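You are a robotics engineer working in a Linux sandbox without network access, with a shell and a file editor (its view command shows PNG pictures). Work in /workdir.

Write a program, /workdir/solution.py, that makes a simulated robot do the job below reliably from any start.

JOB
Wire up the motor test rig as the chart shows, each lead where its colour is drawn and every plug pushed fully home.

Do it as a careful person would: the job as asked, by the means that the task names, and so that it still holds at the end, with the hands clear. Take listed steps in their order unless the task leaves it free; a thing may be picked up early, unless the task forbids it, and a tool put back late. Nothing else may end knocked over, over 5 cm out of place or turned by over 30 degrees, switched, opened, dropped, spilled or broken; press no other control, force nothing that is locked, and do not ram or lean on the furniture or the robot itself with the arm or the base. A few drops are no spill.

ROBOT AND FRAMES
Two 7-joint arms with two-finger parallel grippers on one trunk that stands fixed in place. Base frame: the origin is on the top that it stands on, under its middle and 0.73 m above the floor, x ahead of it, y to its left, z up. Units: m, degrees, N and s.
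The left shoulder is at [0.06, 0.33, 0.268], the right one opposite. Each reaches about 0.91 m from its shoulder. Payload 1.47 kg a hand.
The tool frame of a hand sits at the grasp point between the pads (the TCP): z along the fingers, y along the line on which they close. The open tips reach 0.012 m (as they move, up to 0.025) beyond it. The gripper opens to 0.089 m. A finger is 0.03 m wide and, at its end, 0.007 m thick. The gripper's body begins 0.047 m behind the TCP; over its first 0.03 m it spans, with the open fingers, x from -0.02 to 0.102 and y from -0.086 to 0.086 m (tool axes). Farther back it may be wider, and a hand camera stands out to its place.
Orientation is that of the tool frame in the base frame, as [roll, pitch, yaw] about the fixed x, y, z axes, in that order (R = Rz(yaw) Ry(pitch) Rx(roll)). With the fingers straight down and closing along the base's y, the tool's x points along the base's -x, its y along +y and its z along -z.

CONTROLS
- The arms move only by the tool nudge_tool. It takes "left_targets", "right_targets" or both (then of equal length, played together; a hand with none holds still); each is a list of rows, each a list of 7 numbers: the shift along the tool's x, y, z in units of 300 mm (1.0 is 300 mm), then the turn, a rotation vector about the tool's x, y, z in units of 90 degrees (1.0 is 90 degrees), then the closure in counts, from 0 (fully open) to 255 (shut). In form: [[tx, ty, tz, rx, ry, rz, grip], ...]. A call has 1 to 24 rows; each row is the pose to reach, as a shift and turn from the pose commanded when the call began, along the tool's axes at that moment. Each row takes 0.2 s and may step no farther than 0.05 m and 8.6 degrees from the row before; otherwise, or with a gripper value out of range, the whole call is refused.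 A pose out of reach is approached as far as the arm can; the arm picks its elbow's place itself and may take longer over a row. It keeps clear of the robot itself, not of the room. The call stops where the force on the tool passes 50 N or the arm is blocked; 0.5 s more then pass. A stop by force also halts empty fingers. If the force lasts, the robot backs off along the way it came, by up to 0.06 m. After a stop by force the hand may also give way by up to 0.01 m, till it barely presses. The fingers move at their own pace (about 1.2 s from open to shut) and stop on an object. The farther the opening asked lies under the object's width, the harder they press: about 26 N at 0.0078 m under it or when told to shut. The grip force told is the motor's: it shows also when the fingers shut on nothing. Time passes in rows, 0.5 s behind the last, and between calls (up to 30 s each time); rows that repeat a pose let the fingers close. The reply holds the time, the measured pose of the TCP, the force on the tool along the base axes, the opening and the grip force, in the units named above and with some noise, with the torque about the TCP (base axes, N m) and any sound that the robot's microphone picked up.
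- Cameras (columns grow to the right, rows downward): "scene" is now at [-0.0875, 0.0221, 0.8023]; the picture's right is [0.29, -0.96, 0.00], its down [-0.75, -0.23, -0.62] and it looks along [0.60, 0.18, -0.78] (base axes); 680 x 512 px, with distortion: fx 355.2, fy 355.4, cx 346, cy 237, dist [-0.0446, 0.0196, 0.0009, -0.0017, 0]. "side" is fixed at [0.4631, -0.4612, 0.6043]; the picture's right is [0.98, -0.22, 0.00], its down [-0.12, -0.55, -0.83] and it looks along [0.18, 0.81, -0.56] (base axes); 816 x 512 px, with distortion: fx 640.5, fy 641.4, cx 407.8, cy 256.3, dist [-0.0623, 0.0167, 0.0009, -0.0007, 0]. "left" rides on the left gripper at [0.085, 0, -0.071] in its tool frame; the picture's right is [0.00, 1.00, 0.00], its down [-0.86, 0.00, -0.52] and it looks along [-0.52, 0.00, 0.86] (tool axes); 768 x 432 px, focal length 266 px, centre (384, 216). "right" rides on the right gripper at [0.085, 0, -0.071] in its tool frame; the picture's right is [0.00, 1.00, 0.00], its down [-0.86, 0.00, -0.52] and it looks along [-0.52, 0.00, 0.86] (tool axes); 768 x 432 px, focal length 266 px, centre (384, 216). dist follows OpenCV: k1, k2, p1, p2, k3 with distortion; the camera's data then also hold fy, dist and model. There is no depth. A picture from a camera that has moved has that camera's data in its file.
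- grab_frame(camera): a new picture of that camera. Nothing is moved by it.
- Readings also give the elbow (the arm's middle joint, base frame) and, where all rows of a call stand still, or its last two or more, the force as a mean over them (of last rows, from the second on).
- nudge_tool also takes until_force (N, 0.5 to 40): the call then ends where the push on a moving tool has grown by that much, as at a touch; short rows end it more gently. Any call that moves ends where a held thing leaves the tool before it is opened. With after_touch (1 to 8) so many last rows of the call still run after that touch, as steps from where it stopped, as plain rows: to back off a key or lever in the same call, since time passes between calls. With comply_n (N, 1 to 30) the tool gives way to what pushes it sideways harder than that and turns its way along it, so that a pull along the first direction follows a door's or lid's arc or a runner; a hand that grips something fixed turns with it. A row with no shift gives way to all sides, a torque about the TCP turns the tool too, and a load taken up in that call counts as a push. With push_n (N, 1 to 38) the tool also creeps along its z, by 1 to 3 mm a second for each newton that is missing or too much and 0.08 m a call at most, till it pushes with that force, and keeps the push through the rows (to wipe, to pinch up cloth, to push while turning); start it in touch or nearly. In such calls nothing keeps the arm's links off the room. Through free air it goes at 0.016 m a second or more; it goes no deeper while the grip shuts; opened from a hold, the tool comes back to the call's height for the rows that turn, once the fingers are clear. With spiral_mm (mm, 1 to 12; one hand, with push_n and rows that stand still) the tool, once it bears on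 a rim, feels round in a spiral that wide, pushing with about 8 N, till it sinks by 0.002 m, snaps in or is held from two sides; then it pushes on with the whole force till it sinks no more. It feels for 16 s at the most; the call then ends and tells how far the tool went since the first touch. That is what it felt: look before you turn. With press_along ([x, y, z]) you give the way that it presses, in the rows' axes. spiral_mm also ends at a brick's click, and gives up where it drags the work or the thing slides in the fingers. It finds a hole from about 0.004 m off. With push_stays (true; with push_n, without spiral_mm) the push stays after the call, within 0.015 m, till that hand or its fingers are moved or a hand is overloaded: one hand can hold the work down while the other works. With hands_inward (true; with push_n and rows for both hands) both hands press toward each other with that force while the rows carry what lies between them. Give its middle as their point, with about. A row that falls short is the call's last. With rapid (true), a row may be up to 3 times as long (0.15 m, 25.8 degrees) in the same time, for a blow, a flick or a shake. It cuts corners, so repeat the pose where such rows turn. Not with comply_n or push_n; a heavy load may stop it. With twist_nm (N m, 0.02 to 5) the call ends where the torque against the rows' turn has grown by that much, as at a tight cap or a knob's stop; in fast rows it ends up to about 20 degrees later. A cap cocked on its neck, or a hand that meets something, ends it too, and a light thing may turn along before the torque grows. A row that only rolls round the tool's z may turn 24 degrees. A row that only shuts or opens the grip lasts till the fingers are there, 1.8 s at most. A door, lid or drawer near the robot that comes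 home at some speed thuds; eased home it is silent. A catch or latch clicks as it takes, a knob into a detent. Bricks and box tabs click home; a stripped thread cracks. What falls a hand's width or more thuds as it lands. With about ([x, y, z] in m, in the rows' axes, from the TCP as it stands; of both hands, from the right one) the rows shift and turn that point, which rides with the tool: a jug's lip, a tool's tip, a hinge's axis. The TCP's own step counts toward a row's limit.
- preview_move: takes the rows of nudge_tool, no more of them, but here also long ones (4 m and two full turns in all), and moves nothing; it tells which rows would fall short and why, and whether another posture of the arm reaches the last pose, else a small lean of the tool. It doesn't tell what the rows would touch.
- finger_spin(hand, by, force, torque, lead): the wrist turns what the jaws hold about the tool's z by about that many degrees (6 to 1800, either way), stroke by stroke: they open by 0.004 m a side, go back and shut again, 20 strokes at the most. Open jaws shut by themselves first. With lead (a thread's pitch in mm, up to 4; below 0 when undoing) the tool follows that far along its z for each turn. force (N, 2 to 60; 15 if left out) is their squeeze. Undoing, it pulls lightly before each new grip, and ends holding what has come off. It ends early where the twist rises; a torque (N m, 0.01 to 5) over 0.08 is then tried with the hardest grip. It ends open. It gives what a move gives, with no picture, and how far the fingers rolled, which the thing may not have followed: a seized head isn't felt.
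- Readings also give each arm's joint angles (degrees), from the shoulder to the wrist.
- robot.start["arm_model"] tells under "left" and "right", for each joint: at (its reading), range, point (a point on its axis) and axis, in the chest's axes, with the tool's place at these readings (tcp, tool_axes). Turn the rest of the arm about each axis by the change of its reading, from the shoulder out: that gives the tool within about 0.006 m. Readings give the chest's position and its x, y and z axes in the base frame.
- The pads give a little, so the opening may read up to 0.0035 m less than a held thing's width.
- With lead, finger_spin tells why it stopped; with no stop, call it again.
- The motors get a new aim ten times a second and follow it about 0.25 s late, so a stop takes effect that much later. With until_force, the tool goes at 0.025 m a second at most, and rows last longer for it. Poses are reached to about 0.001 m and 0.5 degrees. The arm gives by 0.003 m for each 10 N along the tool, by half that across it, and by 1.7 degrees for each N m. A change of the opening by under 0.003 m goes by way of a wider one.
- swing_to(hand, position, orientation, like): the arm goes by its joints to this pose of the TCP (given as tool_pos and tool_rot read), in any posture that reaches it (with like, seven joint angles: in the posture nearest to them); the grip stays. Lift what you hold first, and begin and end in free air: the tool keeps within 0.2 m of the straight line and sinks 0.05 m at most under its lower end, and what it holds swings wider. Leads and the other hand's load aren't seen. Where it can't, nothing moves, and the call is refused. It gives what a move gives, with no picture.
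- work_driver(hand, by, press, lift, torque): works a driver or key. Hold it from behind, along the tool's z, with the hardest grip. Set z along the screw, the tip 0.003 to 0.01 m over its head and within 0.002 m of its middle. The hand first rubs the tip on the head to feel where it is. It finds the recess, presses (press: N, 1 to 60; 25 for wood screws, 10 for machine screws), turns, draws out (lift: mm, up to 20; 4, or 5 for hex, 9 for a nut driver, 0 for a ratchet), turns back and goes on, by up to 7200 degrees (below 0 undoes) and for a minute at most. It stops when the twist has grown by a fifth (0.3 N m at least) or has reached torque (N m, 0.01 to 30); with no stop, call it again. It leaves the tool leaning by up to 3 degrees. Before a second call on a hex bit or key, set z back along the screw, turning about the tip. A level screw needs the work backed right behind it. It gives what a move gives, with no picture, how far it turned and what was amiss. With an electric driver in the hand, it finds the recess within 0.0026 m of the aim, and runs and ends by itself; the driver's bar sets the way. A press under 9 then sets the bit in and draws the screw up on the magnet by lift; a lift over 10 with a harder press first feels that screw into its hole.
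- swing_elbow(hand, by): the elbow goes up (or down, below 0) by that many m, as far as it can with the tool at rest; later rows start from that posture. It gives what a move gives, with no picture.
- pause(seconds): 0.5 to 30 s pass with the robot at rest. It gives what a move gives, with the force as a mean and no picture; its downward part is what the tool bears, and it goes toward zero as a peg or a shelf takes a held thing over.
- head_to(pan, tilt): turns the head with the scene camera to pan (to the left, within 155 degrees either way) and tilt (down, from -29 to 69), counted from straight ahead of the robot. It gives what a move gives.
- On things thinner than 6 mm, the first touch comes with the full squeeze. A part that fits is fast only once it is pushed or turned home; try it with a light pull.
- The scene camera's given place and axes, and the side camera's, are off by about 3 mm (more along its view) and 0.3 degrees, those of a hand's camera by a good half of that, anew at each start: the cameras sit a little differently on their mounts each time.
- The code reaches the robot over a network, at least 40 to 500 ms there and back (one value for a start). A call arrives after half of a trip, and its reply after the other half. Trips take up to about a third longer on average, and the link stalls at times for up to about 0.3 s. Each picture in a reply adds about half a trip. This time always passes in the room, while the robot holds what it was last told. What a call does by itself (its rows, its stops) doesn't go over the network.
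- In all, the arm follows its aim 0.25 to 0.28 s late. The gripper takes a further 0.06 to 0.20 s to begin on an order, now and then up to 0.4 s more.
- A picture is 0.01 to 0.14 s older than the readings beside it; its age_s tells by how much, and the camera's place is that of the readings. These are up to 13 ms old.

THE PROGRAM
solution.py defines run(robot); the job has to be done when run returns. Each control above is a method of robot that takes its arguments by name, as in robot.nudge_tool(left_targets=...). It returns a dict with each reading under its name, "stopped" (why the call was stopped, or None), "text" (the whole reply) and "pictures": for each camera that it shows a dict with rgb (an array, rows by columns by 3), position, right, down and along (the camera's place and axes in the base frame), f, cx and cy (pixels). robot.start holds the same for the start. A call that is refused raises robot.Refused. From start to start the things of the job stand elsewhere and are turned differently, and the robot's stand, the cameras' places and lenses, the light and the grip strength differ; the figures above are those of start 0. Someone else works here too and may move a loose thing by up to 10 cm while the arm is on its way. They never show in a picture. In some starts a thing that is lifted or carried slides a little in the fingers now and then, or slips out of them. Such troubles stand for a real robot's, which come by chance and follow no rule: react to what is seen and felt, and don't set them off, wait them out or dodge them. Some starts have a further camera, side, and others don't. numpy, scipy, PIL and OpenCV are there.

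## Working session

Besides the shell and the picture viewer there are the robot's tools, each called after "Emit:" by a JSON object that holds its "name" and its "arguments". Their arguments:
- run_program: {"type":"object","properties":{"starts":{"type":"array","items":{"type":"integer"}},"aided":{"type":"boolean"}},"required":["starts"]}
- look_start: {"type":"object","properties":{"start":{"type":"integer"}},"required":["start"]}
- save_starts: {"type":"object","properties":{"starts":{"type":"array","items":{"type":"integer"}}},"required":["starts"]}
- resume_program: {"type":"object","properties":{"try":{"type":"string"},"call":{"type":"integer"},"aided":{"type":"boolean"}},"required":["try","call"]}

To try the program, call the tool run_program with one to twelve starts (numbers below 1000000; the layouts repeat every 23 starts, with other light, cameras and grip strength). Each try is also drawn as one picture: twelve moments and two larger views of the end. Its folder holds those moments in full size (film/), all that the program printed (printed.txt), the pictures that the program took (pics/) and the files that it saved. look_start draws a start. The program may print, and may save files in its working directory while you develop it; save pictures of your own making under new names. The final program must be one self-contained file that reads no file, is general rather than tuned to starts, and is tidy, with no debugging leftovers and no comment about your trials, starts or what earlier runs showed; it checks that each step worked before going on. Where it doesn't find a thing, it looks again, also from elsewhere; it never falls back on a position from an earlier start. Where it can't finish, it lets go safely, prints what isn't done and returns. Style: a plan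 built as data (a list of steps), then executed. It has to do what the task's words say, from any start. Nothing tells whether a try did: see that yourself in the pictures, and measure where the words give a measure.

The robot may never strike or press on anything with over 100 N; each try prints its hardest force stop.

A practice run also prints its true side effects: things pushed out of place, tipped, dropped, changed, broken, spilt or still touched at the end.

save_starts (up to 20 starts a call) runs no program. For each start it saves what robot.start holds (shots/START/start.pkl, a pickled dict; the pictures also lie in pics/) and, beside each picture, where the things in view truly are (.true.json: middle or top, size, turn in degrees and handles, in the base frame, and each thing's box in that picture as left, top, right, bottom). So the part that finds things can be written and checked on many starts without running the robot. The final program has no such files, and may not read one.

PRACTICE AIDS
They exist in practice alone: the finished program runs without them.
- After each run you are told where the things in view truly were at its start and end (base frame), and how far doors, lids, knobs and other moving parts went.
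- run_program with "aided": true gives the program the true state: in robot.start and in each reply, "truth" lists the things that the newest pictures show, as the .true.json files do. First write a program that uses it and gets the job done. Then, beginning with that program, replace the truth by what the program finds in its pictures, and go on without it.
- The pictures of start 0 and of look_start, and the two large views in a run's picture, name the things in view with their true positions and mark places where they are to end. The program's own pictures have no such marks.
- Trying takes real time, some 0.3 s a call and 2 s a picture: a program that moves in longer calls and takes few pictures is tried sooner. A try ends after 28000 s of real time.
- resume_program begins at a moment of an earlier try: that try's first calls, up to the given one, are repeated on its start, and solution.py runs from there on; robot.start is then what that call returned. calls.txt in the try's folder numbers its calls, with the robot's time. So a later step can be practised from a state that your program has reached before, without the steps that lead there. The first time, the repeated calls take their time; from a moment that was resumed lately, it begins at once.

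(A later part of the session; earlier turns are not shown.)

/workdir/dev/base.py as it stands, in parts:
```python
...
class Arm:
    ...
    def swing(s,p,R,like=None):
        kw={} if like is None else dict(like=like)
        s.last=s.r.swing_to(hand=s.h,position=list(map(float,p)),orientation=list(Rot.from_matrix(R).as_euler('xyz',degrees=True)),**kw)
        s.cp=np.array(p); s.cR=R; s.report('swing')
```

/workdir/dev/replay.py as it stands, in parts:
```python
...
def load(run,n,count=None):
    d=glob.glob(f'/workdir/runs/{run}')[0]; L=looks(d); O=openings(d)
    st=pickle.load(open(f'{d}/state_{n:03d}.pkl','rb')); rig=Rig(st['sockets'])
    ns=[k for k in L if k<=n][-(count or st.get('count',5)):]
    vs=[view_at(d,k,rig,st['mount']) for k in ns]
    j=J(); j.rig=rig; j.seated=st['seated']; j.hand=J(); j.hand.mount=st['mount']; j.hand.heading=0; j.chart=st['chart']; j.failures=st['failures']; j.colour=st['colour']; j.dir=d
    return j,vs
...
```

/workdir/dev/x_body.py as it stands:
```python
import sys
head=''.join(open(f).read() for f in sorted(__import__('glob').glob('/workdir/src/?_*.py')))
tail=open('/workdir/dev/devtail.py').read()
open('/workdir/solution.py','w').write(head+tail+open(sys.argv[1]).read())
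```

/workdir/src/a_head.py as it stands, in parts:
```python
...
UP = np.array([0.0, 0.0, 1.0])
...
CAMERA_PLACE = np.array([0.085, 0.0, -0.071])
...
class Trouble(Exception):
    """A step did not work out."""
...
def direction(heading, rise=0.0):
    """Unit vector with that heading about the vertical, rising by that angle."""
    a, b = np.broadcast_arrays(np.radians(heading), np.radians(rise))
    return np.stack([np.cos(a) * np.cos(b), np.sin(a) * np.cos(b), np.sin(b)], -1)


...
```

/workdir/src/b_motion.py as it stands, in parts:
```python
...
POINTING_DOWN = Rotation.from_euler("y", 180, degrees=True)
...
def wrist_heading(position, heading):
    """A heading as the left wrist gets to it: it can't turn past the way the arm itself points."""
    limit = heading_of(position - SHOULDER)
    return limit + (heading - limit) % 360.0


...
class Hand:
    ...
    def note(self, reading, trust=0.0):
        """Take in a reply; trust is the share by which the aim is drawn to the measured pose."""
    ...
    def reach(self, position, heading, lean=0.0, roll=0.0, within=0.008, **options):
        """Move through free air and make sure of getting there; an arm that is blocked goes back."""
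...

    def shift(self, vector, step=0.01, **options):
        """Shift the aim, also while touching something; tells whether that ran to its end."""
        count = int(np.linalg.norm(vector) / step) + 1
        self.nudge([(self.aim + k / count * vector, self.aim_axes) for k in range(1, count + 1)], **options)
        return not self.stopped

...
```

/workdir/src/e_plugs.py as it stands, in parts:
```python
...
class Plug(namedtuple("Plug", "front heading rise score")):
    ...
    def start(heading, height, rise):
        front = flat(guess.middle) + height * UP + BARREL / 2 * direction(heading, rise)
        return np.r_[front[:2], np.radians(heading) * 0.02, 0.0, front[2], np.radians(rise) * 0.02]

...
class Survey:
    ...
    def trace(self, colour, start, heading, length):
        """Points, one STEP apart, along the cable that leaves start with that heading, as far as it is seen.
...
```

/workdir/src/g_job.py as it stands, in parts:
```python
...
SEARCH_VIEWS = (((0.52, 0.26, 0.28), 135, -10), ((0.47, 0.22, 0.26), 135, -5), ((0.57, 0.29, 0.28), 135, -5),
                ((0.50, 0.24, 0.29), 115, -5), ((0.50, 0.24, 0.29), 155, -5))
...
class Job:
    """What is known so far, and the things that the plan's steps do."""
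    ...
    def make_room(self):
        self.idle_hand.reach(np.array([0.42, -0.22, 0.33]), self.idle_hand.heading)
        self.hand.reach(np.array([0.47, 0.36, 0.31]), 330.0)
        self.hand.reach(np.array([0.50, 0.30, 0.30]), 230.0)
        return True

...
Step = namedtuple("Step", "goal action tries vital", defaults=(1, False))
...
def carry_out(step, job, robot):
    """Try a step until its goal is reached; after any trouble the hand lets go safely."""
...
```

View /workdir/view/a.jpg

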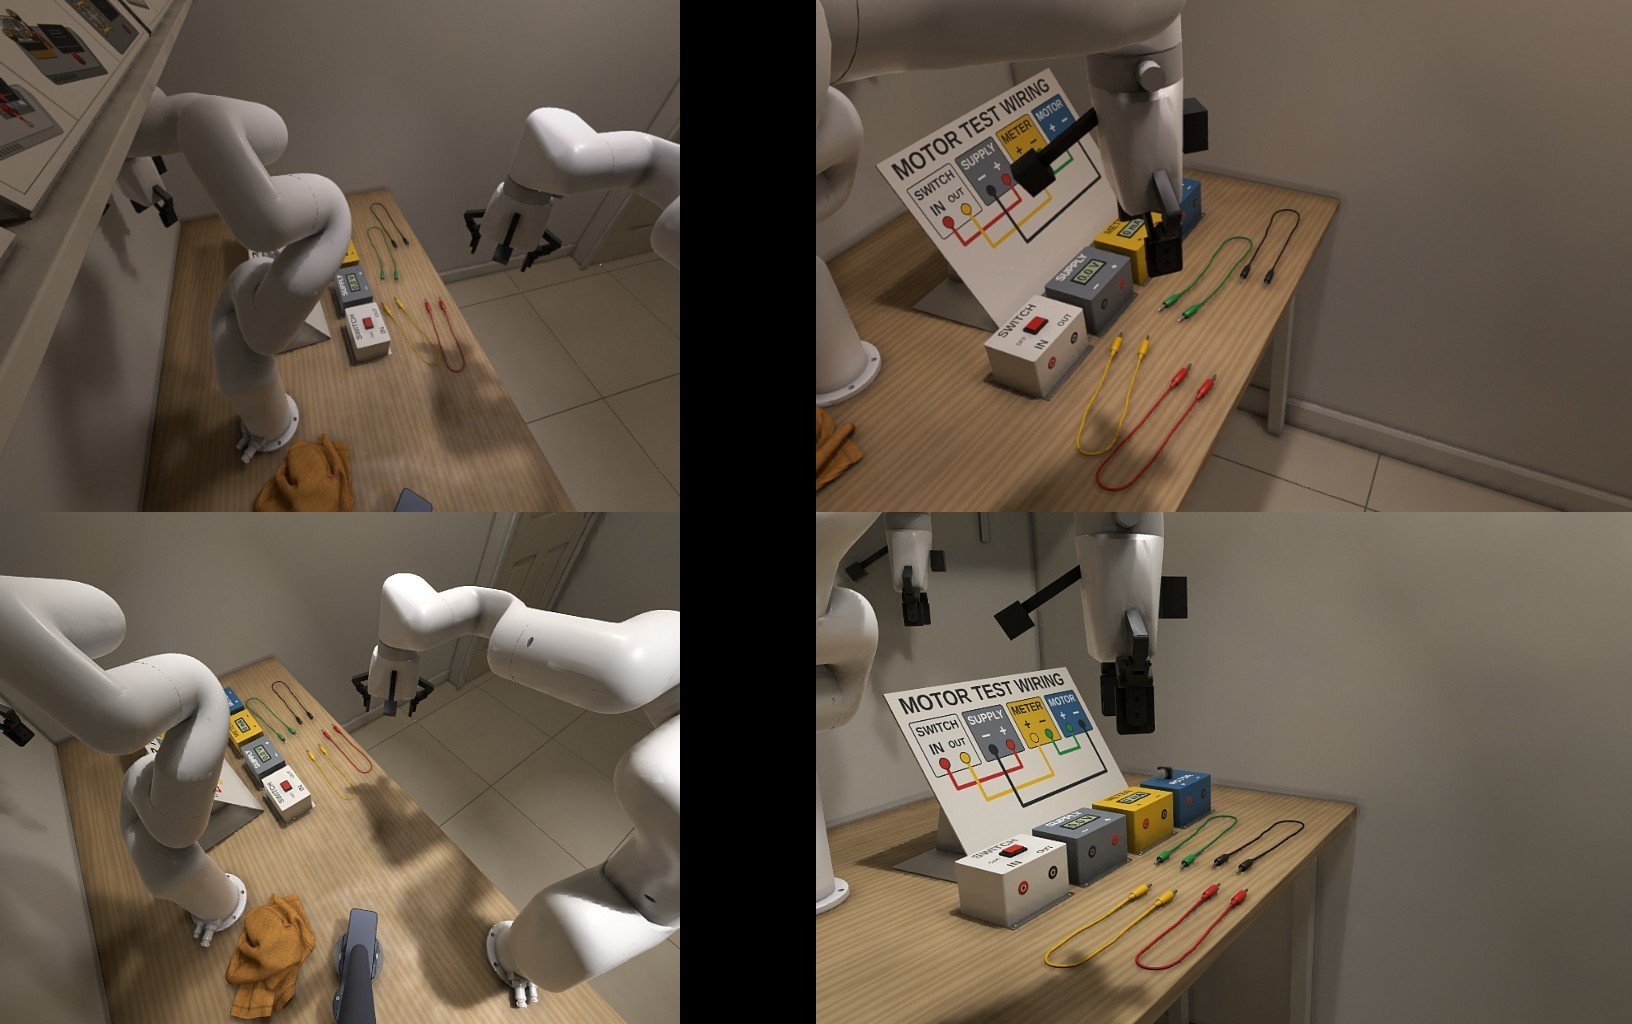

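```bash
cd /workdir && cat > src/b_room.py <<'EOF'
# ---------------------------------------------------------------- keeping the arm off the furniture

# The left arm's joint angles for work: the hand over the table, the elbow out from under the shelf.
READY = np.array([-22.0, -5.0, 27.0, 118.0, 3.0, 67.0, -47.0])
# The bench's axes (along the wall, out from it, up) and blocks in them (low corner, high corner):
# the wall, the shelf, the room that the chart may take, and the table with what lies on it.
BENCH_AXES = np.array([direction(45.0), direction(-45.0), UP])
FURNITURE = np.array([[[-2.0, -2.0, -2.0], [2.0, -0.448, 2.0]], [[-2.0, -2.0, 0.665], [2.0, -0.204, 2.0]],
                      [[0.35, -0.29, -2.0], [0.89, -0.10, 0.265]], [[-2.0, -2.0, -2.0], [2.0, 2.0, 0.18]]])
ELBOW_ROOM = 0.04


def arm_pose(start, postures):
    """For rows of joint angles: the left arm's joint points and axes, and its tool's place and axes."""
    model = start["arm_model"]["left"]
    turn = Rotation.from_matrix(np.tile(np.transpose(start["chest axes"]), (len(postures), 1, 1)))
    shift, points, axes = np.array(start["chest position"]), [], []
    for point, axis, change in zip(model["point"], model["axis"], np.radians(postures - model["at"]).T):
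        points.append(turn.apply(point) + shift)
        axes.append(turn.apply(axis))
        step = Rotation.from_rotvec(change[:, None] * axes[-1])
        turn, shift = step * turn, step.apply(shift - points[-1]) + points[-1]
    tool = turn * Rotation.from_matrix(np.transpose(model["tool_axes"]))
    return points, axes, turn.apply(model["tcp"]) + shift, tool


def arm_balls(start, postures):
    """Balls that cover the left arm from its elbow on: their middles and radii."""
    (*_, elbow, wrist, _, flange), (*_, elbow_axis, backward, wrist_axis, upward), point, tool = arm_pose(start, postures)
    bend = wrist + 0.253 * backward
    middles, radii = zip((elbow - 0.03 * elbow_axis, 0.06), (elbow + 0.065 * elbow_axis, 0.045), (bend, 0.045),
                         (bend + 0.07 * elbow_axis, 0.045), (wrist + 0.16 * backward, 0.045),
                         (wrist + 0.09 * backward + 0.05 * wrist_axis, 0.045), (wrist + 0.04 * wrist_axis, 0.055),
                         (flange + 0.09 * upward, 0.06), (point + 0.07 * upward, 0.09),
                         (point + tool.apply(CAMERA_PLACE), 0.04), (point + 0.035 * upward, 0.065))
    return np.stack(middles, 1), np.array(radii)


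def clearances(start, postures):
    """How far each ball of the arm is from each block of the furniture; below zero inside it."""
    middles, radii = arm_balls(start, postures)
    places = (middles @ BENCH_AXES.T)[:, :, None]
    beyond = np.maximum(FURNITURE[:, 0] - places, places - FURNITURE[:, 1])
    return np.linalg.norm(np.maximum(beyond, 0.0), axis=-1) + np.minimum(beyond.max(-1), 0.0) - radii[:, None]


def way_to_ready(start, joints, count=12):
    """Postures that lead from these joint angles to READY, along a line bent clear of the furniture."""
    shares = np.arange(1, count + 1) / count
    straight = joints + np.outer(shares, READY - joints)
    bends = np.sin(np.pi * np.outer(shares, [1, 2, 3])) / [1, 2, 3]

    def cost(weights):
        lack = np.maximum(ELBOW_ROOM - clearances(start, straight + bends @ weights.reshape(3, 7)), 0.0)
        return np.r_[lack.ravel(), 0.0005 * weights]

    return straight + bends @ optimize.least_squares(cost, np.zeros(21)).x.reshape(3, 7)


EOF
cat > dev/t_way.py <<'EOF'
import sys,glob,pickle,json,time
exec(''.join(open(f'/workdir/src/{f}.py').read() for f in ('a_head','b_motion','b_room')))
np.set_printoptions(suppress=True,precision=3,linewidth=220)
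def chart_dist(d,mid,rad):
    t=json.load(open(d+'/pics/000_scene.true.json')); t=t['things'] if isinstance(t,dict) else t
    x=[x for x in t if 'chart' in x['name']]
    if not x: return 9
    x=x[0]; a=direction(x['yaw']); b=direction(x['yaw']+90)
    g=np.array([np.array(x['centre'])*[1,1,0]+s*a+(-0.0915+h*0.16)*b+h*0.265*UP for s in np.linspace(-.21,.21,43) for h in np.linspace(0.3,1,22)])
    return (np.linalg.norm(mid[:,:,None]-g,axis=-1).min(-1)-rad).min(1)
first=True
for d in sorted(glob.glob('/workdir/shots/*'),key=lambda f:int(f.split('/')[-1])):
    n=int(d.split('/')[-1])
    if len(sys.argv)>1 and str(n) not in sys.argv: continue
    s=pickle.load(open(d+'/start.pkl','rb')); q=np.array(s['left_joint angles'])
    if first:
        first=False; *_,p,t=arm_pose(s,READY[None]); print('READY',p,(t*POINTING_DOWN).as_euler('ZYX',degrees=True),clearances(s,READY[None]).min(1))
    t0=time.time(); way=np.vstack([q,way_to_ready(s,q)]); dt=time.time()-t0
    k=np.linspace(0,len(way)-1,4*len(way)-3); fine=np.array([np.interp(k,np.arange(len(way)),c) for c in way.T]).T
    c=clearances(s,fine).min(1); cd=chart_dist(d,*arm_balls(s,fine))*np.ones(len(fine))
    *_,p,t=arm_pose(s,fine)
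    print(n,np.round(q[:4]),'start',np.round(1000*np.r_[c[0],cd[0]]),'min',np.round(1000*np.r_[c.min(0),cd.min()]),'step',np.round(abs(np.diff(way,axis=0)).max(0)),'tilt',round(np.degrees(np.arccos(-t.apply([0,0,1])[:,2].max())),0),'n,z',np.round([(p@BENCH_AXES[1]).max(),p[:,2].min(),p[:,2].max()],2),f'{dt:.1f}s')
    if len(sys.argv)>1: print(np.c_[np.round(way),np.round(1000*c[::4]),np.round(p[::4]*1000)])
EOF
python3 dev/t_way.py
```

```text
READY [[0.506 0.282 0.251]] [[129.289  -0.001   0.707]] [[0.2   0.053 0.174 0.041]]
0 [-52. -41.  34. 130.] start [204.  35.  83. 112. 149.] min [187.  35.  82.  41. 141.] step [ 3.  4.  3.  2.  2.  2. 17.] tilt 6.0 n,z [0.16 0.25 0.32] 0.1s
1 [-58. -57.  29. 147.] start [226.  74. -11.  62.  55.] min [183.  39. -11.  41.  55.] step [ 5.  5.  2.  6.  2.  3. 15.] tilt 8.0 n,z [0.16 0.25 0.32] 0.1s
2 [-50. -21.  21. 130.] start [174.  10. -17.  57.  35.] min [174.  10. -17.  39.  35.] step [ 8.  2. 13.  2.  1.  2. 16.] tilt 7.0 n,z [0.17 0.25 0.28] 0.2s
3 [-48. -34.  28. 127.] start [184.  10.  78. 120. 148.] min [184.  10.  78.  40. 148.] step [ 2.  3.  9.  2.  1.  2. 17.] tilt 12.0 n,z [0.16 0.25 0.33] 0.2s
4 [-60. -22.  35. 124.] start [198.  13.  37.  85. 122.] min [191.  13.  37.  40. 122.] step [ 5.  2.  7.  2.  1.  1. 16.] tilt 7.0 n,z [0.16 0.25 0.3 ] 0.1s
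5 [-69. -23.  38. 120.] start [211.  11.  32. 104.  90.] min [193.  11.  32.  41.  90.] step [ 6.  3.  6.  2.  1.  1. 16.] tilt 8.0 n,z [0.16 0.25 0.31] 0.1s
6 [-75. -18.  47. 112.] start [212.  13.  63. 118. 124.] min [196.  13.  63.  41. 124.] step [ 6.  3.  4.  2.  1.  1. 16.] tilt 7.0 n,z [0.16 0.25 0.33] 0.1s
7 [-52. -42.  20. 138.] start [186.  24.   5.  89.  46.] min [182.  24.   5.  41.  46.] step [ 3.  7.  9.  3.  1.  3. 16.] tilt 16.0 n,z [0.16 0.25 0.32] 0.1s
8 [-94. -37.  16. 123.] start [ 37. -13.  83. 166. 117.] min [ 37. -13.  33.  40.  41.] step [ 7.  7.  7. 10.  3. 14. 12.] tilt 43.0 n,z [0.16 0.25 0.48] 0.2s
9 [-68. -18.  44. 116.] start [208.  19.  67.  99. 150.] min [194.  19.  67.  41. 150.] step [ 6.  2.  3.  2.  1.  1. 17.] tilt 4.0 n,z [0.16 0.25 0.31] 0.1s
10 [-45. -36.  25. 128.] start [176.   7.  73. 124. 119.] min [176.   7.  73.  40. 119.] step [ 3.  4. 11.  3.  1.  2. 17.] tilt 15.0 n,z [0.16 0.25 0.33] 0.1s
11 [-46. -38.  22. 130.] start [174.   7.  60. 128. 107.] min [174.   7.  56.  40. 107.] step [ 3.  5. 12.  4.  1.  2. 17.] tilt 18.0 n,z [0.16 0.25 0.34] 0.2s
12 [-86. -26.  46. 119.] start [240.  25.  22. 106.  56.] min [194.  25.  22.  41.  56.] step [ 6.  3.  3.  1.  1.  1. 15.] tilt 5.0 n,z [0.16 0.25 0.32] 0.1s
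13 [-59. -37.  24. 128.] start [205.  10.  47. 131.  71.] min [188.  10.  41.  41.  71.] step [ 4.  5.  9.  2.  1.  2. 16.] tilt 15.0 n,z [0.16 0.25 0.34] 0.2s
14 [-49. -39.  26. 130.] start [186.  15.  60. 116. 121.] min [185.  15.  58.  40. 112.] step [ 3.  4.  8.  2.  1.  2. 17.] tilt 13.0 n,z [0.16 0.25 0.33] 0.1s
15 [-55. -33.  22. 137.] start [188.  17. -22.  63.  35.] min [185.  17. -22.  41.  35.] step [ 5.  4. 12.  2.  1.  2. 16.] tilt 13.0 n,z [0.16 0.25 0.28] 0.2s
16 [-74. -40.  39. 123.] start [257.  54.  68. 136. 147.] min [191.  39.  68.  41. 147.] step [ 5.  3.  3.  1.  2.  2. 15.] tilt 5.0 n,z [0.16 0.25 0.35] 0.1s
17 [-54. -43.  28. 126.] start [201.  19.  90. 153. 144.] min [188.  19.  84.  41. 144.] step [ 4.  5.  7.  2.  1.  2. 16.] tilt 12.0 n,z [0.16 0.25 0.36] 0.1s
18 [-64. -27.  37. 118.] start [213.  16.  80. 135. 146.] min [193.  16.  80.  41. 146.] step [ 4.  3.  6.  2.  1.  1. 16.] tilt 7.0 n,z [0.16 0.25 0.34] 0.1s
19 [-62. -27.  27. 133.] start [198.  13. -26.  59.  26.] min [189.  13. -26.  41.  26.] step [ 7.  3. 11.  1.  1.  1. 15.] tilt 9.0 n,z [0.16 0.25 0.27] 0.2s
20 [-66. -21.  37. 120.] start [204.  10.  36.  97.  96.] min [192.  10.  36.  41.  96.] step [ 6.  2.  7.  2.  1.  1. 16.] tilt 8.0 n,z [0.16 0.25 0.31] 0.1s
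21 [-80. -26.  44. 119.] start [235.  26.  35. 111.  88.] min [194.  26.  35.  41.  88.] step [ 6.  3.  3.  1.  1.  1. 15.] tilt 5.0 n,z [0.16 0.25 0.32] 0.1s
22 [-52. -45.  24. 129.] start [194.  18.  71. 146. 120.] min [185.  18.  54.  41. 120.] step [ 4.  6.  8.  3.  1.  2. 16.] tilt 14.0 n,z [0.16 0.25 0.36] 0.1s
58 [ 59. -48. -48. 114.] start [ 12.  21.  85. 158. 130.] min [ 12.  21.  47.  38. 120.] step [ 9.  7.  8. 10.  4.  3. 10.] tilt 30.0 n,z [0.16 0.25 0.37] 0.3s
62 [-31. -38.   8. 130.] start [125.   9.  60. 140. 130.] min [108.   9.  40.  40. 120.] step [ 2. 10.  6.  8.  1.  4. 17.] tilt 16.0 n,z [0.16 0.25 0.35] 0.3s
1000 [-80. -42.  37. 121.] start [274.  62.  74. 155. 108.] min [191.  39.  69.  41. 108.] step [ 5.  3.  3.  1.  2.  2. 15.] tilt 6.0 n,z [0.16 0.25 0.36] 0.1s
1001 [-49.  -9.  30. 116.] start [179.  10.  55.  78. 116.] min [179.  10.  55.  40. 116.] step [ 7.  2.  6.  1.  0.  1. 17.] tilt 4.0 n,z [0.17 0.25 0.29] 0.1s
1002 [-81. -38.  44. 119.] start [270.  64.  71. 138. 111.] min [192.  39.  71.  41. 111.] step [ 5.  3.  3.  1.  2.  2. 15.] tilt 4.0 n,z [0.16 0.25 0.35] 0.1s
1003 [-58. -64.  26. 146.] start [229.  88.   0.  81.  43.] min [182.  39.   0.  41.  43.] step [ 4.  6.  2.  6.  2.  3. 15.] tilt 8.0 n,z [0.16 0.25 0.33] 0.1s
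1004 [-46. -37.  29. 130.] start [182.  17.  72. 105. 154.] min [182.  17.  72.  40. 154.] step [ 2.  3.  8.  2.  1.  1. 17.] tilt 11.0 n,z [0.16 0.25 0.31] 0.1s
1005 [-98. -37.  18. 123.] start [ 37. -12.  82. 165. 107.] min [ 37. -12.  33.  40.  37.] step [ 7.  7.  7. 10.  2. 14. 12.] tilt 42.0 n,z [0.16 0.25 0.49] 0.2s
1006 [-51. -33.  28. 128.] start [189.  11.  54. 109. 112.] min [187.  11.  54.  40. 112.] step [ 3.  3.  9.  2.  1.  1. 16.] tilt 12.0 n,z [0.16 0.25 0.32] 0.1s
1007 [-52. -51.  27. 126.] start [200.  31. 105. 166. 190.] min [186.  31.  90.  41. 182.] step [ 3.  5.  5.  2.  1.  3. 16.] tilt 11.0 n,z [0.16 0.25 0.38] 0.1s
1008 [-56. -40.  28. 122.] start [204.  13.  99. 166. 162.] min [190.  13.  96.  41. 162.] step [ 4.  5.  8.  2.  1.  2. 16.] tilt 12.0 n,z [0.16 0.25 0.38] 0.1s
1009 [ 80. -65. -41. 124.] start [  7.  62.  96. 142. 156.] min [  7.  35.  73.  39. 156.] step [10. 14.  7.  6.  4.  4.  7.] tilt 33.0 n,z [0.16 0.25 0.35] 0.2s
1010 [-75. -17.  47. 117.] start [209.  16.  36.  88. 101.] min [195.  16.  36.  41. 101.] step [ 6.  2.  4.  2.  1.  1. 16.] tilt 5.0 n,z [0.16 0.25 0.3 ] 0.1s
1011 [-95. -37.  17. 123.] start [ 37. -13.  83. 166. 127.] min [ 37. -13.  33.  40.  48.] step [ 7.  7.  7. 10.  3. 14. 12.] tilt 43.0 n,z [0.16 0.25 0.48] 0.2s
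1012 [-53. -43.  21. 130.] start [190.  14.  56. 139.  97.] min [185.  14.  40.  41.  97.] step [ 4.  6.  9.  3.  1.  2. 16.] tilt 16.0 n,z [0.16 0.25 0.35] 0.1s
1013 [-62. -20.  34. 123.] start [197.  10.  19.  80.  97.] min [191.  10.  19.  40.  97.] step [ 6.  2.  8.  2.  1.  1. 16.] tilt 7.0 n,z [0.16 0.25 0.29] 0.1s
1014 [-59. -22.  27. 129.] start [188.  10. -18.  61.  32.] min [188.  10. -18.  40.  32.] step [ 6.  2. 11.  2.  1.  1. 16.] tilt 10.0 n,z [0.16 0.25 0.28] 0.1s
1015 [-56. -39.  34. 126.] start [212.  29.  85. 129. 156.] min [189.  29.  85.  41. 156.] step [ 3.  4.  4.  1.  1.  2. 16.] tilt 7.0 n,z [0.16 0.25 0.34] 0.1s
1016 [-57. -55.  25. 130.] start [216.  48.  81. 155. 139.] min [185.  39.  64.  41. 136.] step [ 3.  5.  4.  2.  2.  3. 16.] tilt 12.0 n,z [0.16 0.25 0.36] 0.1s
1017 [-55. -31.  27. 131.] start [194.  13.  17.  87.  79.] min [187.  13.  17.  40.  79.] step [ 3.  4.  9.  2.  1.  1. 16.] tilt 11.0 n,z [0.16 0.25 0.3 ] 0.1s
1018 [-143.  -33.   55.  112.] start [ -8.  20.  64. 131. 136.] min [-8. 20. 37. 41. 42.] step [11.  5.  7.  3.  2.  7. 11.] tilt 18.0 n,z [0.16 0.25 0.37] 0.2s
1019 [-49. -30.  31. 132.] start [189.  21.  45.  72. 110.] min [187.  21.  45.  40. 110.] step [ 3.  2.  6.  2.  1.  1. 17.] tilt 6.0 n,z [0.16 0.25 0.28] 0.1s
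1020 [-36. -35.  20. 133.] start [152.  10.  52.  98. 131.] min [152.  10.  52.  39. 131.] step [ 2.  3. 14.  3.  2.  2. 17.] tilt 17.0 n,z [0.16 0.25 0.31] 0.3s
1021 [ 46. -47. -26. 125.] start [ 13.  18. 113. 166. 176.] min [ 13.  18.  48.  38. 118.] step [8. 5. 6. 9. 4. 3. 9.] tilt 34.0 n,z [0.16 0.25 0.38] 0.2s
1022 [-30. -30.   6. 130.] start [131.   9.  25. 104.  68.] min [104.   9.  25.  39.  68.] step [ 5. 10.  6.  9.  2.  5. 17.] tilt 15.0 n,z [0.16 0.25 0.31] 0.6s
1023 [-40. -20.  10. 128.] start [155.  10. -13.  69.  32.] min [155.   9. -13.  38.  32.] step [10.  6. 15.  4.  0.  3. 16.] tilt 7.0 n,z [0.23 0.25 0.3 ] 0.2s
1024 [-49. -36.  24. 131.] start [181.  10.  43. 109. 101.] min [181.  10.  43.  40. 101.] step [ 3.  4. 11.  3.  1.  2. 16.] tilt 15.0 n,z [0.16 0.25 0.32] 0.1s
1025 [-62. -24.  35. 116.] start [204.   7.  83. 140. 126.] min [193.   7.  83.  41. 126.] step [ 5.  3.  8.  2.  1.  2. 16.] tilt 9.0 n,z [0.16 0.25 0.35] 0.1s
1026 [-62. -20.  34. 124.] start [196.  11.  20.  77. 101.] min [192.  11.  20.  40. 101.] step [ 6.  2.  7.  2.  1.  1. 16.] tilt 7.0 n,z [0.16 0.25 0.29] 0.1s
1027 [-98. -38.  19. 128.] start [ 37.   9.  61. 144.  98.] min [37.  9. 35. 40. 43.] step [ 7.  6.  6.  6.  2.  9. 12.] tilt 30.0 n,z [0.16 0.25 0.4 ] 0.2s
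1028 [-61. -53.  27. 139.] start [230.  56.  20. 102.  95.] min [185.  39.  20.  41.  95.] step [ 4.  5.  3.  3.  2.  2. 15.] tilt 8.0 n,z [0.16 0.25 0.32] 0.1s
1029 [-65. -35.  29. 122.] start [219.  13.  70. 150. 110.] min [191.  13.  70.  41. 110.] step [ 4.  5.  7.  1.  1.  2. 16.] tilt 11.0 n,z [0.16 0.25 0.36] 0.1s
1030 [-98. -37.  18. 123.] start [ 36. -12.  82. 166. 109.] min [ 36. -12.  33.  40.  42.] step [ 7.  7.  7. 10.  2. 14. 12.] tilt 42.0 n,z [0.16 0.25 0.49] 0.2s
1031 [-82. -31.  41. 121.] start [249.  32.  33. 117.  74.] min [193.  32.  33.  41.  74.] step [ 6.  3.  3.  1.  1.  1. 15.] tilt 4.0 n,z [0.16 0.25 0.33] 0.1s
1032 [-53. -52.  26. 127.] start [201.  33. 101. 166. 168.] min [186.  33.  84.  41. 161.] step [ 3.  5.  5.  2.  1.  3. 16.] tilt 11.0 n,z [0.16 0.25 0.38] 0.1s
1033 [-77. -22.  47. 107.] start [226.  22. 110. 165. 167.] min [196.  22. 110.  41. 167.] step [ 6.  3.  4.  2.  1.  2. 16.] tilt 6.0 n,z [0.16 0.25 0.37] 0.1s
1034 [-45. -32.  26. 133.] start [177.  15.  42.  83. 110.] min [177.  15.  42.  40. 110.] step [ 2.  3.  9.  2.  1.  1. 17.] tilt 10.0 n,z [0.16 0.25 0.29] 0.1s
1035 [-41. -29.  29. 132.] start [176.  20.  65.  70. 136.] min [176.  20.  65.  40. 136.] step [ 3.  2.  7.  2.  1.  1. 17.] tilt 5.0 n,z [0.16 0.25 0.28] 0.1s
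1036 [ 69. -50. -63. 116.] start [ 20.  79.  37.  88. 116.] min [ 20.  35.  37.  39. 116.] step [10.  8.  9.  7.  5.  3. 10.] tilt 23.0 n,z [0.16 0.25 0.3 ] 0.3s
1037 [-57. -51.  22. 134.] start [211.  37.  55. 138.  83.] min [184.  37.  40.  41.  83.] step [ 3.  5.  4.  2.  1.  2. 16.] tilt 12.0 n,z [0.16 0.25 0.35] 0.1s
1038 [-78. -39.  38. 120.] start [264.  52.  72. 150. 120.] min [192.  39.  69.  41. 120.] step [ 5.  3.  3.  1.  2.  2. 15.] tilt 5.0 n,z [0.16 0.25 0.36] 0.1s
1039 [-50. -38.  26. 127.] start [187.  10.  74. 135. 146.] min [186.  10.  69.  41. 142.] step [ 3.  4. 10.  3.  1.  2. 16.] tilt 15.0 n,z [0.16 0.25 0.35] 0.1s
1040 [-58. -33.  39. 132.] start [216.  43.  45.  63. 120.] min [188.  40.  45.  41. 116.] step [ 3.  3.  2.  1.  1.  1. 16.] tilt 3.0 n,z [0.16 0.25 0.27] 0.1s
1041 [-51. -48.  24. 137.] start [193.  33.  35. 108.  87.] min [182.  33.  35.  40.  87.] step [ 3.  5.  5.  2.  1.  2. 16.] tilt 9.0 n,z [0.16 0.25 0.32] 0.1s
1042 [-52. -48.  22. 144.] start [192.  42. -11.  71.  40.] min [182.  39. -11.  41.  40.] step [ 3.  5.  6.  5.  2.  3. 16.] tilt 12.0 n,z [0.16 0.25 0.32] 0.1s
1043 [-51. -45.  29. 126.] start [196.  23. 103. 154. 173.] min [187.  23.  95.  41. 166.] step [ 3.  5.  6.  2.  1.  2. 17.] tilt 11.0 n,z [0.16 0.25 0.36] 0.1s
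1044 [-52. -50.  21. 141.] start [194.  39.  10.  93.  66.] min [182.  38.  10.  41.  66.] step [ 3.  5.  5.  3.  1.  3. 16.] tilt 11.0 n,z [0.16 0.25 0.32] 0.1s
1045 [-141.  -30.   54.  109.] start [ -7.   1.  83. 153. 155.] min [-7.  1. 34. 41. 45.] step [11.  5.  8.  6.  2. 10. 11.] tilt 31.0 n,z [0.16 0.25 0.46] 0.2s
1046 [-44. -34.  28. 127.] start [177.   9.  84. 117. 139.] min [177.   9.  84.  40. 139.] step [ 2.  3. 10.  2.  1.  2. 17.] tilt 12.0 n,z [0.16 0.25 0.33] 0.1s
1047 [-22. -33.   8. 130.] start [118.   8.  62. 116. 123.] min [96.  8. 39. 40. 96.] step [ 2.  9.  5. 10.  1.  5. 18.] tilt 15.0 n,z [0.16 0.25 0.33] 0.4s
1048 [-38. -19.  10. 129.] start [154.  12. -15.  59.  30.] min [154.  12. -15.  38.  30.] step [ 9.  6. 13.  4.  0.  3. 16.] tilt 8.0 n,z [0.23 0.25 0.3 ] 0.1s
1049 [-81. -37.  35. 119.] start [246.  30.  76. 161. 112.] min [192.  30.  68.  41. 112.] step [ 5.  3.  3.  1.  1.  2. 15.] tilt 6.0 n,z [0.16 0.25 0.37] 0.1s
1050 [-64. -25.  32. 128.] start [203.  13.  -5.  72.  57.] min [190.  13.  -5.  40.  57.] step [ 6.  3.  8.  2.  1.  1. 16.] tilt 8.0 n,z [0.16 0.25 0.28] 0.1s
1051 [-63. -47.  29. 131.] start [231.  43.  54. 130. 130.] min [187.  39.  48.  41. 130.] step [ 4.  4.  3.  2.  2.  2. 15.] tilt 9.0 n,z [0.16 0.25 0.34] 0.1s
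1052 [-75. -30.  35. 117.] start [231.  14.  70. 153. 102.] min [193.  14.  70.  41. 102.] step [ 5.  4.  6.  1.  1.  2. 15.] tilt 10.0 n,z [0.16 0.25 0.36] 0.1s
1053 [-63. -28.  32. 128.] start [208.  16.  10.  83.  77.] min [190.  16.  10.  41.  77.] step [ 5.  3.  7.  2.  1.  1. 16.] tilt 8.0 n,z [0.16 0.25 0.29] 0.1s
1054 [-105.  -41.   24.  131.] start [ 36.  27.  43. 126.  88.] min [36. 27. 37. 41. 39.] step [ 8.  5.  5.  3.  2.  7. 12.] tilt 17.0 n,z [0.16 0.25 0.34] 0.2s
1055 [-54. -40.  23. 124.] start [195.   5.  88. 166. 138.] min [188.   5.  77.  41. 138.] step [ 4.  6. 11.  3.  1.  2. 16.] tilt 17.0 n,z [0.16 0.25 0.38] 0.1s
1056 [-51. -50.  28. 127.] start [197.  31. 103. 160. 154.] min [186.  31.  90.  41. 146.] step [ 3.  5.  5.  2.  2.  3. 17.] tilt 11.0 n,z [0.16 0.25 0.37] 0.1s
1057 [-70. -20.  44. 122.] start [213.  24.  35.  76. 106.] min [193.  24.  35.  41. 106.] step [ 5.  2.  3.  1.  1.  1. 16.] tilt 4.0 n,z [0.16 0.25 0.29] 0.1s
```

```bash
cd /workdir && python3 - <<'EOF'
import re
p='src/b_room.py'; s=open(p).read()
s=s.replace("[2.0, 2.0, 0.18]]])","[2.0, 2.0, 0.15]]])").replace("READY = np.array([-22.0, -5.0, 27.0, 118.0, 3.0, 67.0, -47.0])","READY = np.array([-20.0, -6.0, 27.0, 117.0, 3.0, 68.0, -38.0])")
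s=s.replace("""    (*_, elbow, wrist, _, flange), (*_, elbow_axis, backward, wrist_axis, upward), point, tool = arm_pose(start, postures)
""","""    points, axes, point, tool = arm_pose(start, postures)
    (elbow, wrist, _, flange), (elbow_axis, backward, wrist_axis, upward) = points[3:], axes[3:]
""")
open(p,'w').write(s)
p='src/b_motion.py'; s=open(p).read()
s=s.replace('''    def shift(self, vector''','''    def swing(self, postures):
        """Take the left arm through these postures by its joints, and make sure that it follows."""
        *_, places, tools = arm_pose(self.robot.start, postures)
        for posture, place, angles in zip(postures, places, tools.as_euler("xyz", degrees=True)):
            self.note(self.robot.swing_to(hand=self.side, position=place.tolist(), orientation=angles.tolist(),
                                          like=posture.tolist()), 1.0)
            trace(self, [], f"swing off {np.round(self.joints - posture, 1)}")  #DEV
            if self.stopped or abs(self.joints - posture).max() > 10.0:
                raise Trouble(f"the arm didn't take the posture asked ({self.stopped})")
        self.heading = wrist_heading(self.position, self.heading)

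    def shift(self, vector''')
open(p,'w').write(s)
p='src/g_job.py'; s=open(p).read()
s=s.replace('''        self.hand.reach(np.array([0.47, 0.36, 0.31]), 330.0)
        self.hand.reach(np.array([0.50, 0.30, 0.30]), 230.0)
''','''        self.hand.swing(way_to_ready(self.hand.robot.start, np.array(self.hand.joints)))
''')
open(p,'w').write(s)
EOF
cat > /tmp/body.py <<'EOF'


def run(robot):
    job = Job(robot)
    print(np.round(job.hand.joints))
    ok = carry_out(Step("make room", job.make_room, 3), job, robot)
    p, h, l = SEARCH_VIEWS[0]
    job.hand.reach(np.array(p), wrist_heading(np.array(p), h), l)
    print(ok, np.round(job.hand.joints), job.hand.heading, job.hand.reading["time"])
EOF
python3 dev/x_body.py /tmp/body.py; python3 dev/t_way.py 58 | head -16
```

```text
READY [[0.505 0.266 0.264]] [[136.232   0.338  -0.179]] [[0.2   0.053 0.187 0.084]]
58 [ 59. -48. -48. 114.] start [ 12.  21.  85. 188. 130.] min [ 12.  21.  40.  40. 107.] step [ 8.  7.  7. 10.  3.  3. 11.] tilt 25.0 n,z [0.17 0.22 0.37] 0.2s
[[  59.  -48.  -48.  114.  -34.  100. -165.   12.   21.   85.  188.  392.  452.  368.]
 [  57.  -40.  -44.  124.  -31.   97. -154.   38.   40.   61.  133.  375.  392.  314.]
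 [  54.  -34.  -40.  132.  -28.   94. -144.   65.   37.   45.   83.  351.  357.  264.]
 [  50.  -28.  -34.  136.  -25.   91. -133.   89.   38.   40.   51.  335.  339.  234.]
 [  43.  -23.  -27.  137.  -22.   88. -123.  110.   44.   48.   40.  336.  327.  223.]
 [  36.  -20.  -20.  135.  -19.   85. -112.  128.   41.   66.   43.  352.  316.  226.]
 [  27.  -17.  -12.  132.  -16.   83. -101.  143.   39.   87.   51.  373.  305.  233.]
 [  19.  -14.   -5.  129.  -12.   81.  -91.  157.   40.  106.   57.  395.  295.  238.]
 [  12.  -12.    1.  127.   -9.   78.  -80.  169.   42.  122.   58.  413.  287.  239.]
 [   4.  -10.    7.  125.   -6.   75.  -70.  179.   45.  136.   57.  431.  280.  238.]
 [  -4.   -9.   14.  123.   -3.   73.  -59.  188.   50.  150.   59.  451.  274.  240.]
 [ -12.   -7.   20.  120.   -0.   70.  -49.  195.   52.  168.   68.  476.  269.  248.]
 [ -20.   -6.   27.  117.    3.   68.  -38.  200.   53.  187.   84.  505.  266.  264.]]
```

Emit:
{"name": "run_program", "arguments": {"starts": [58,62,1009,1018]}}

```text
start 58: the program ran to its end; ended at 19 s after 14 calls; force stops 0; side effects: none; picture: runs/036_start58/film.png
truly, at the start (base frame, m): red test lead middle [0.504, 0.139, 0.002]; red test plug middle [0.613, 0.179, 0.006], turned -140.0 degrees; red test plug middle [0.591, 0.215, 0.006], turned 178.0 degrees; yellow test lead middle [0.391, 0.145, 0.002]; yellow test plug middle [0.498, 0.191, 0.006], turned -130.0 degrees; yellow test plug middle [0.475, 0.226, 0.006], turned -160.0 degrees; green test lead middle [0.657, 0.416, 0.002]; green test plug middle [0.593, 0.296, 0.006], turned 65.0 degrees; green test plug middle [0.559, 0.321, 0.006], turned 52.0 degrees; black test lead middle [0.763, 0.427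, 0.002]; black test plug middle [0.676, 0.322, 0.006], turned 54.0 degrees; black test plug middle [0.648, 0.353, 0.006], turned 41.0 degrees; wiring chart middle [0.36, 0.514, 0.133], turned 40.0 degrees
truly, at the end (base frame, m): red test lead middle [0.504, 0.139, 0.002]; red test plug middle [0.613, 0.179, 0.006], turned -140.0 degrees; red test plug middle [0.591, 0.215, 0.006], turned 178.0 degrees; yellow test lead middle [0.391, 0.145, 0.002]; yellow test plug middle [0.498, 0.191, 0.006], turned -130.0 degrees; yellow test plug middle [0.475, 0.226, 0.006], turned -160.0 degrees; green test lead middle [0.657, 0.416, 0.002]; green test plug middle [0.593, 0.296, 0.006], turned 65.0 degrees; green test plug middle [0.559, 0.321, 0.006], turned 52.0 degrees; black test lead middle [0.763, 0.427, 0.002]; black test plug middle [0.676, 0.322, 0.006], turned 54.0 degrees; black test plug middle [0.648, 0.353, 0.006], turned 41.0 degrees; wiring chart middle [0.36, 0.514, 0.133], turned 40.0 degrees
[  59.  -48.  -48.  114.  -34.  100. -165.]
True [-18.  -9.  22. 119.  11.  62. -45.] 135.06000000238416 18.9

start 62: the program ran to its end; ended at 21 s after 14 calls; force stops 0; side effects: none; picture: runs/036_start62/film.png
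truly, at the start (base frame, m): red test lead middle [0.563, 0.101, 0.002]; red test plug middle [0.633, 0.194, 0.006], turned -86.0 degrees; red test plug middle [0.595, 0.213, 0.006], turned -142.0 degrees; yellow test lead middle [0.498, 0.169, 0.002]; yellow test plug middle [0.573, 0.257, 0.006], turned -103.0 degrees; yellow test plug middle [0.536, 0.278, 0.006], turned -134.0 degrees; green test lead middle [0.708, 0.486, 0.003]; green test plug middle [0.642, 0.37, 0.006], turned 54.0 degrees; green test plug middle [0.608, 0.395, 0.006], turned 55.0 degrees; black test lead middle [0.77, 0.395, 0.002]; black test plug middle [0.719, 0.269, 0.006], turned 71.0 degrees; black test plug middle [0.683, 0.291, 0.006], turned 58.0 degrees; wiring chart middle [0.301, 0.512, 0.133], turned 43.0 degrees
truly, at the end (base frame, m): red test lead middle [0.563, 0.101, 0.002]; red test plug middle [0.633, 0.194, 0.006], turned -86.0 degrees; red test plug middle [0.595, 0.213, 0.006], turned -142.0 degrees; yellow test lead middle [0.498, 0.169, 0.002]; yellow test plug middle [0.573, 0.257, 0.006], turned -103.0 degrees; yellow test plug middle [0.536, 0.278, 0.006], turned -134.0 degrees; green test lead middle [0.708, 0.486, 0.003]; green test plug middle [0.642, 0.37, 0.006], turned 54.0 degrees; green test plug middle [0.608, 0.395, 0.006], turned 55.0 degrees; black test lead middle [0.77, 0.395, 0.002]; black test plug middle [0.719, 0.269, 0.006], turned 71.0 degrees; black test plug middle [0.683, 0.291, 0.006], turned 58.0 degrees; wiring chart middle [0.301, 0.512, 0.133], turned 43.0 degrees
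[-31. -38.   8. 130.   5.  88. 156.]
True [-14.  -9.  19. 120.  11.  61. -45.] 135.11996079534822 21.0

start 1009: the program ran to its end; ended at 15 s after 14 calls; force stops 0; side effects: none; picture: runs/036_start1009/film.png
truly, at the start (base frame, m): red test lead middle [0.462, 0.089, 0.002]; red test plug middle [0.574, 0.122, 0.006], turned -144.0 degrees; red test plug middle [0.554, 0.16, 0.006], turned 175.0 degrees; yellow test lead middle [0.377, 0.116, 0.002]; yellow test plug middle [0.484, 0.16, 0.006], turned -131.0 degrees; yellow test plug middle [0.462, 0.195, 0.006], turned -162.0 degrees; green test lead middle [0.651, 0.328, 0.002]; green test plug middle [0.554, 0.229, 0.006], turned 42.0 degrees; green test plug middle [0.539, 0.268, 0.006], turned 6.0 degrees; black test lead middle [0.757, 0.381, 0.002]; black test plug middle [0.703, 0.256, 0.006], turned 70.0 degrees; black test plug middle [0.668, 0.278, 0.006], turned 57.0 degrees; wiring chart middle [0.345, 0.515, 0.133], turned 38.0 degrees
truly, at the end (base frame, m): red test lead middle [0.462, 0.089, 0.002]; red test plug middle [0.574, 0.122, 0.006], turned -144.0 degrees; red test plug middle [0.554, 0.16, 0.006], turned 175.0 degrees; yellow test lead middle [0.377, 0.116, 0.002]; yellow test plug middle [0.484, 0.16, 0.006], turned -131.0 degrees; yellow test plug middle [0.462, 0.195, 0.006], turned -162.0 degrees; green test lead middle [0.651, 0.328, 0.002]; green test plug middle [0.554, 0.229, 0.006], turned 42.0 degrees; green test plug middle [0.539, 0.268, 0.006], turned 6.0 degrees; black test lead middle [0.757, 0.381, 0.002]; black test plug middle [0.703, 0.256, 0.006], turned 70.0 degrees; black test plug middle [0.668, 0.278, 0.006],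 turned 57.0 degrees; wiring chart middle [0.345, 0.515, 0.133], turned 38.0 degrees
[  80.  -65.  -41.  124.  -39.  109. -135.]
True [-19. -10.  23. 120.  11.  61. -46.] 134.88000033783496 15.2

start 1018: the program ran to its end; ended at 16 s after 14 calls; force stops 0; side effects: none; picture: runs/036_start1018/film.png
truly, at the start (base frame, m): red test lead middle [0.445, 0.053, 0.002]; red test plug middle [0.548, 0.107, 0.006], turned -133.0 degrees; red test plug middle [0.522, 0.14, 0.006], turned -174.0 degrees; yellow test lead middle [0.414, 0.127, 0.002]; yellow test plug middle [0.49, 0.214, 0.006], turned -104.0 degrees; yellow test plug middle [0.454, 0.236, 0.006], turned -135.0 degrees; green test lead middle [0.673, 0.362, 0.002]; green test plug middle [0.578, 0.262, 0.006], turned 41.0 degrees; green test plug middle [0.557, 0.299, 0.006], turned 27.0 degrees; black test lead middle [0.806, 0.411, 0.002]; black test plug middle [0.733, 0.296, 0.006], turned 61.0 degrees; black test plug middle [0.701, 0.324, 0.006], turned 48.0 degrees; wiring chart middle [0.375, 0.538, 0.133], turned 47.0 degrees
truly, at the end (base frame, m): red test lead middle [0.445, 0.053, 0.002]; red test plug middle [0.548, 0.107, 0.006], turned -133.0 degrees; red test plug middle [0.522, 0.14, 0.006], turned -174.0 degrees; yellow test lead middle [0.414, 0.127, 0.002]; yellow test plug middle [0.49, 0.214, 0.006], turned -104.0 degrees; yellow test plug middle [0.454, 0.236, 0.006], turned -135.0 degrees; green test lead middle [0.673, 0.362, 0.002]; green test plug middle [0.578, 0.262, 0.006], turned 41.0 degrees; green test plug middle [0.557, 0.299, 0.006], turned 27.0 degrees; black test lead middle [0.806, 0.411, 0.002]; black test plug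 middle [0.733, 0.296, 0.006], turned 61.0 degrees; black test plug middle [0.701, 0.324, 0.006], turned 48.0 degrees; wiring chart middle [0.375, 0.538, 0.133], turned 47.0 degrees
[-143.  -33.   55.  112.   27.   88.   86.]
True [-20.  -9.  24. 120.  12.  61. -46.] 135.00007444847935 16.1
```

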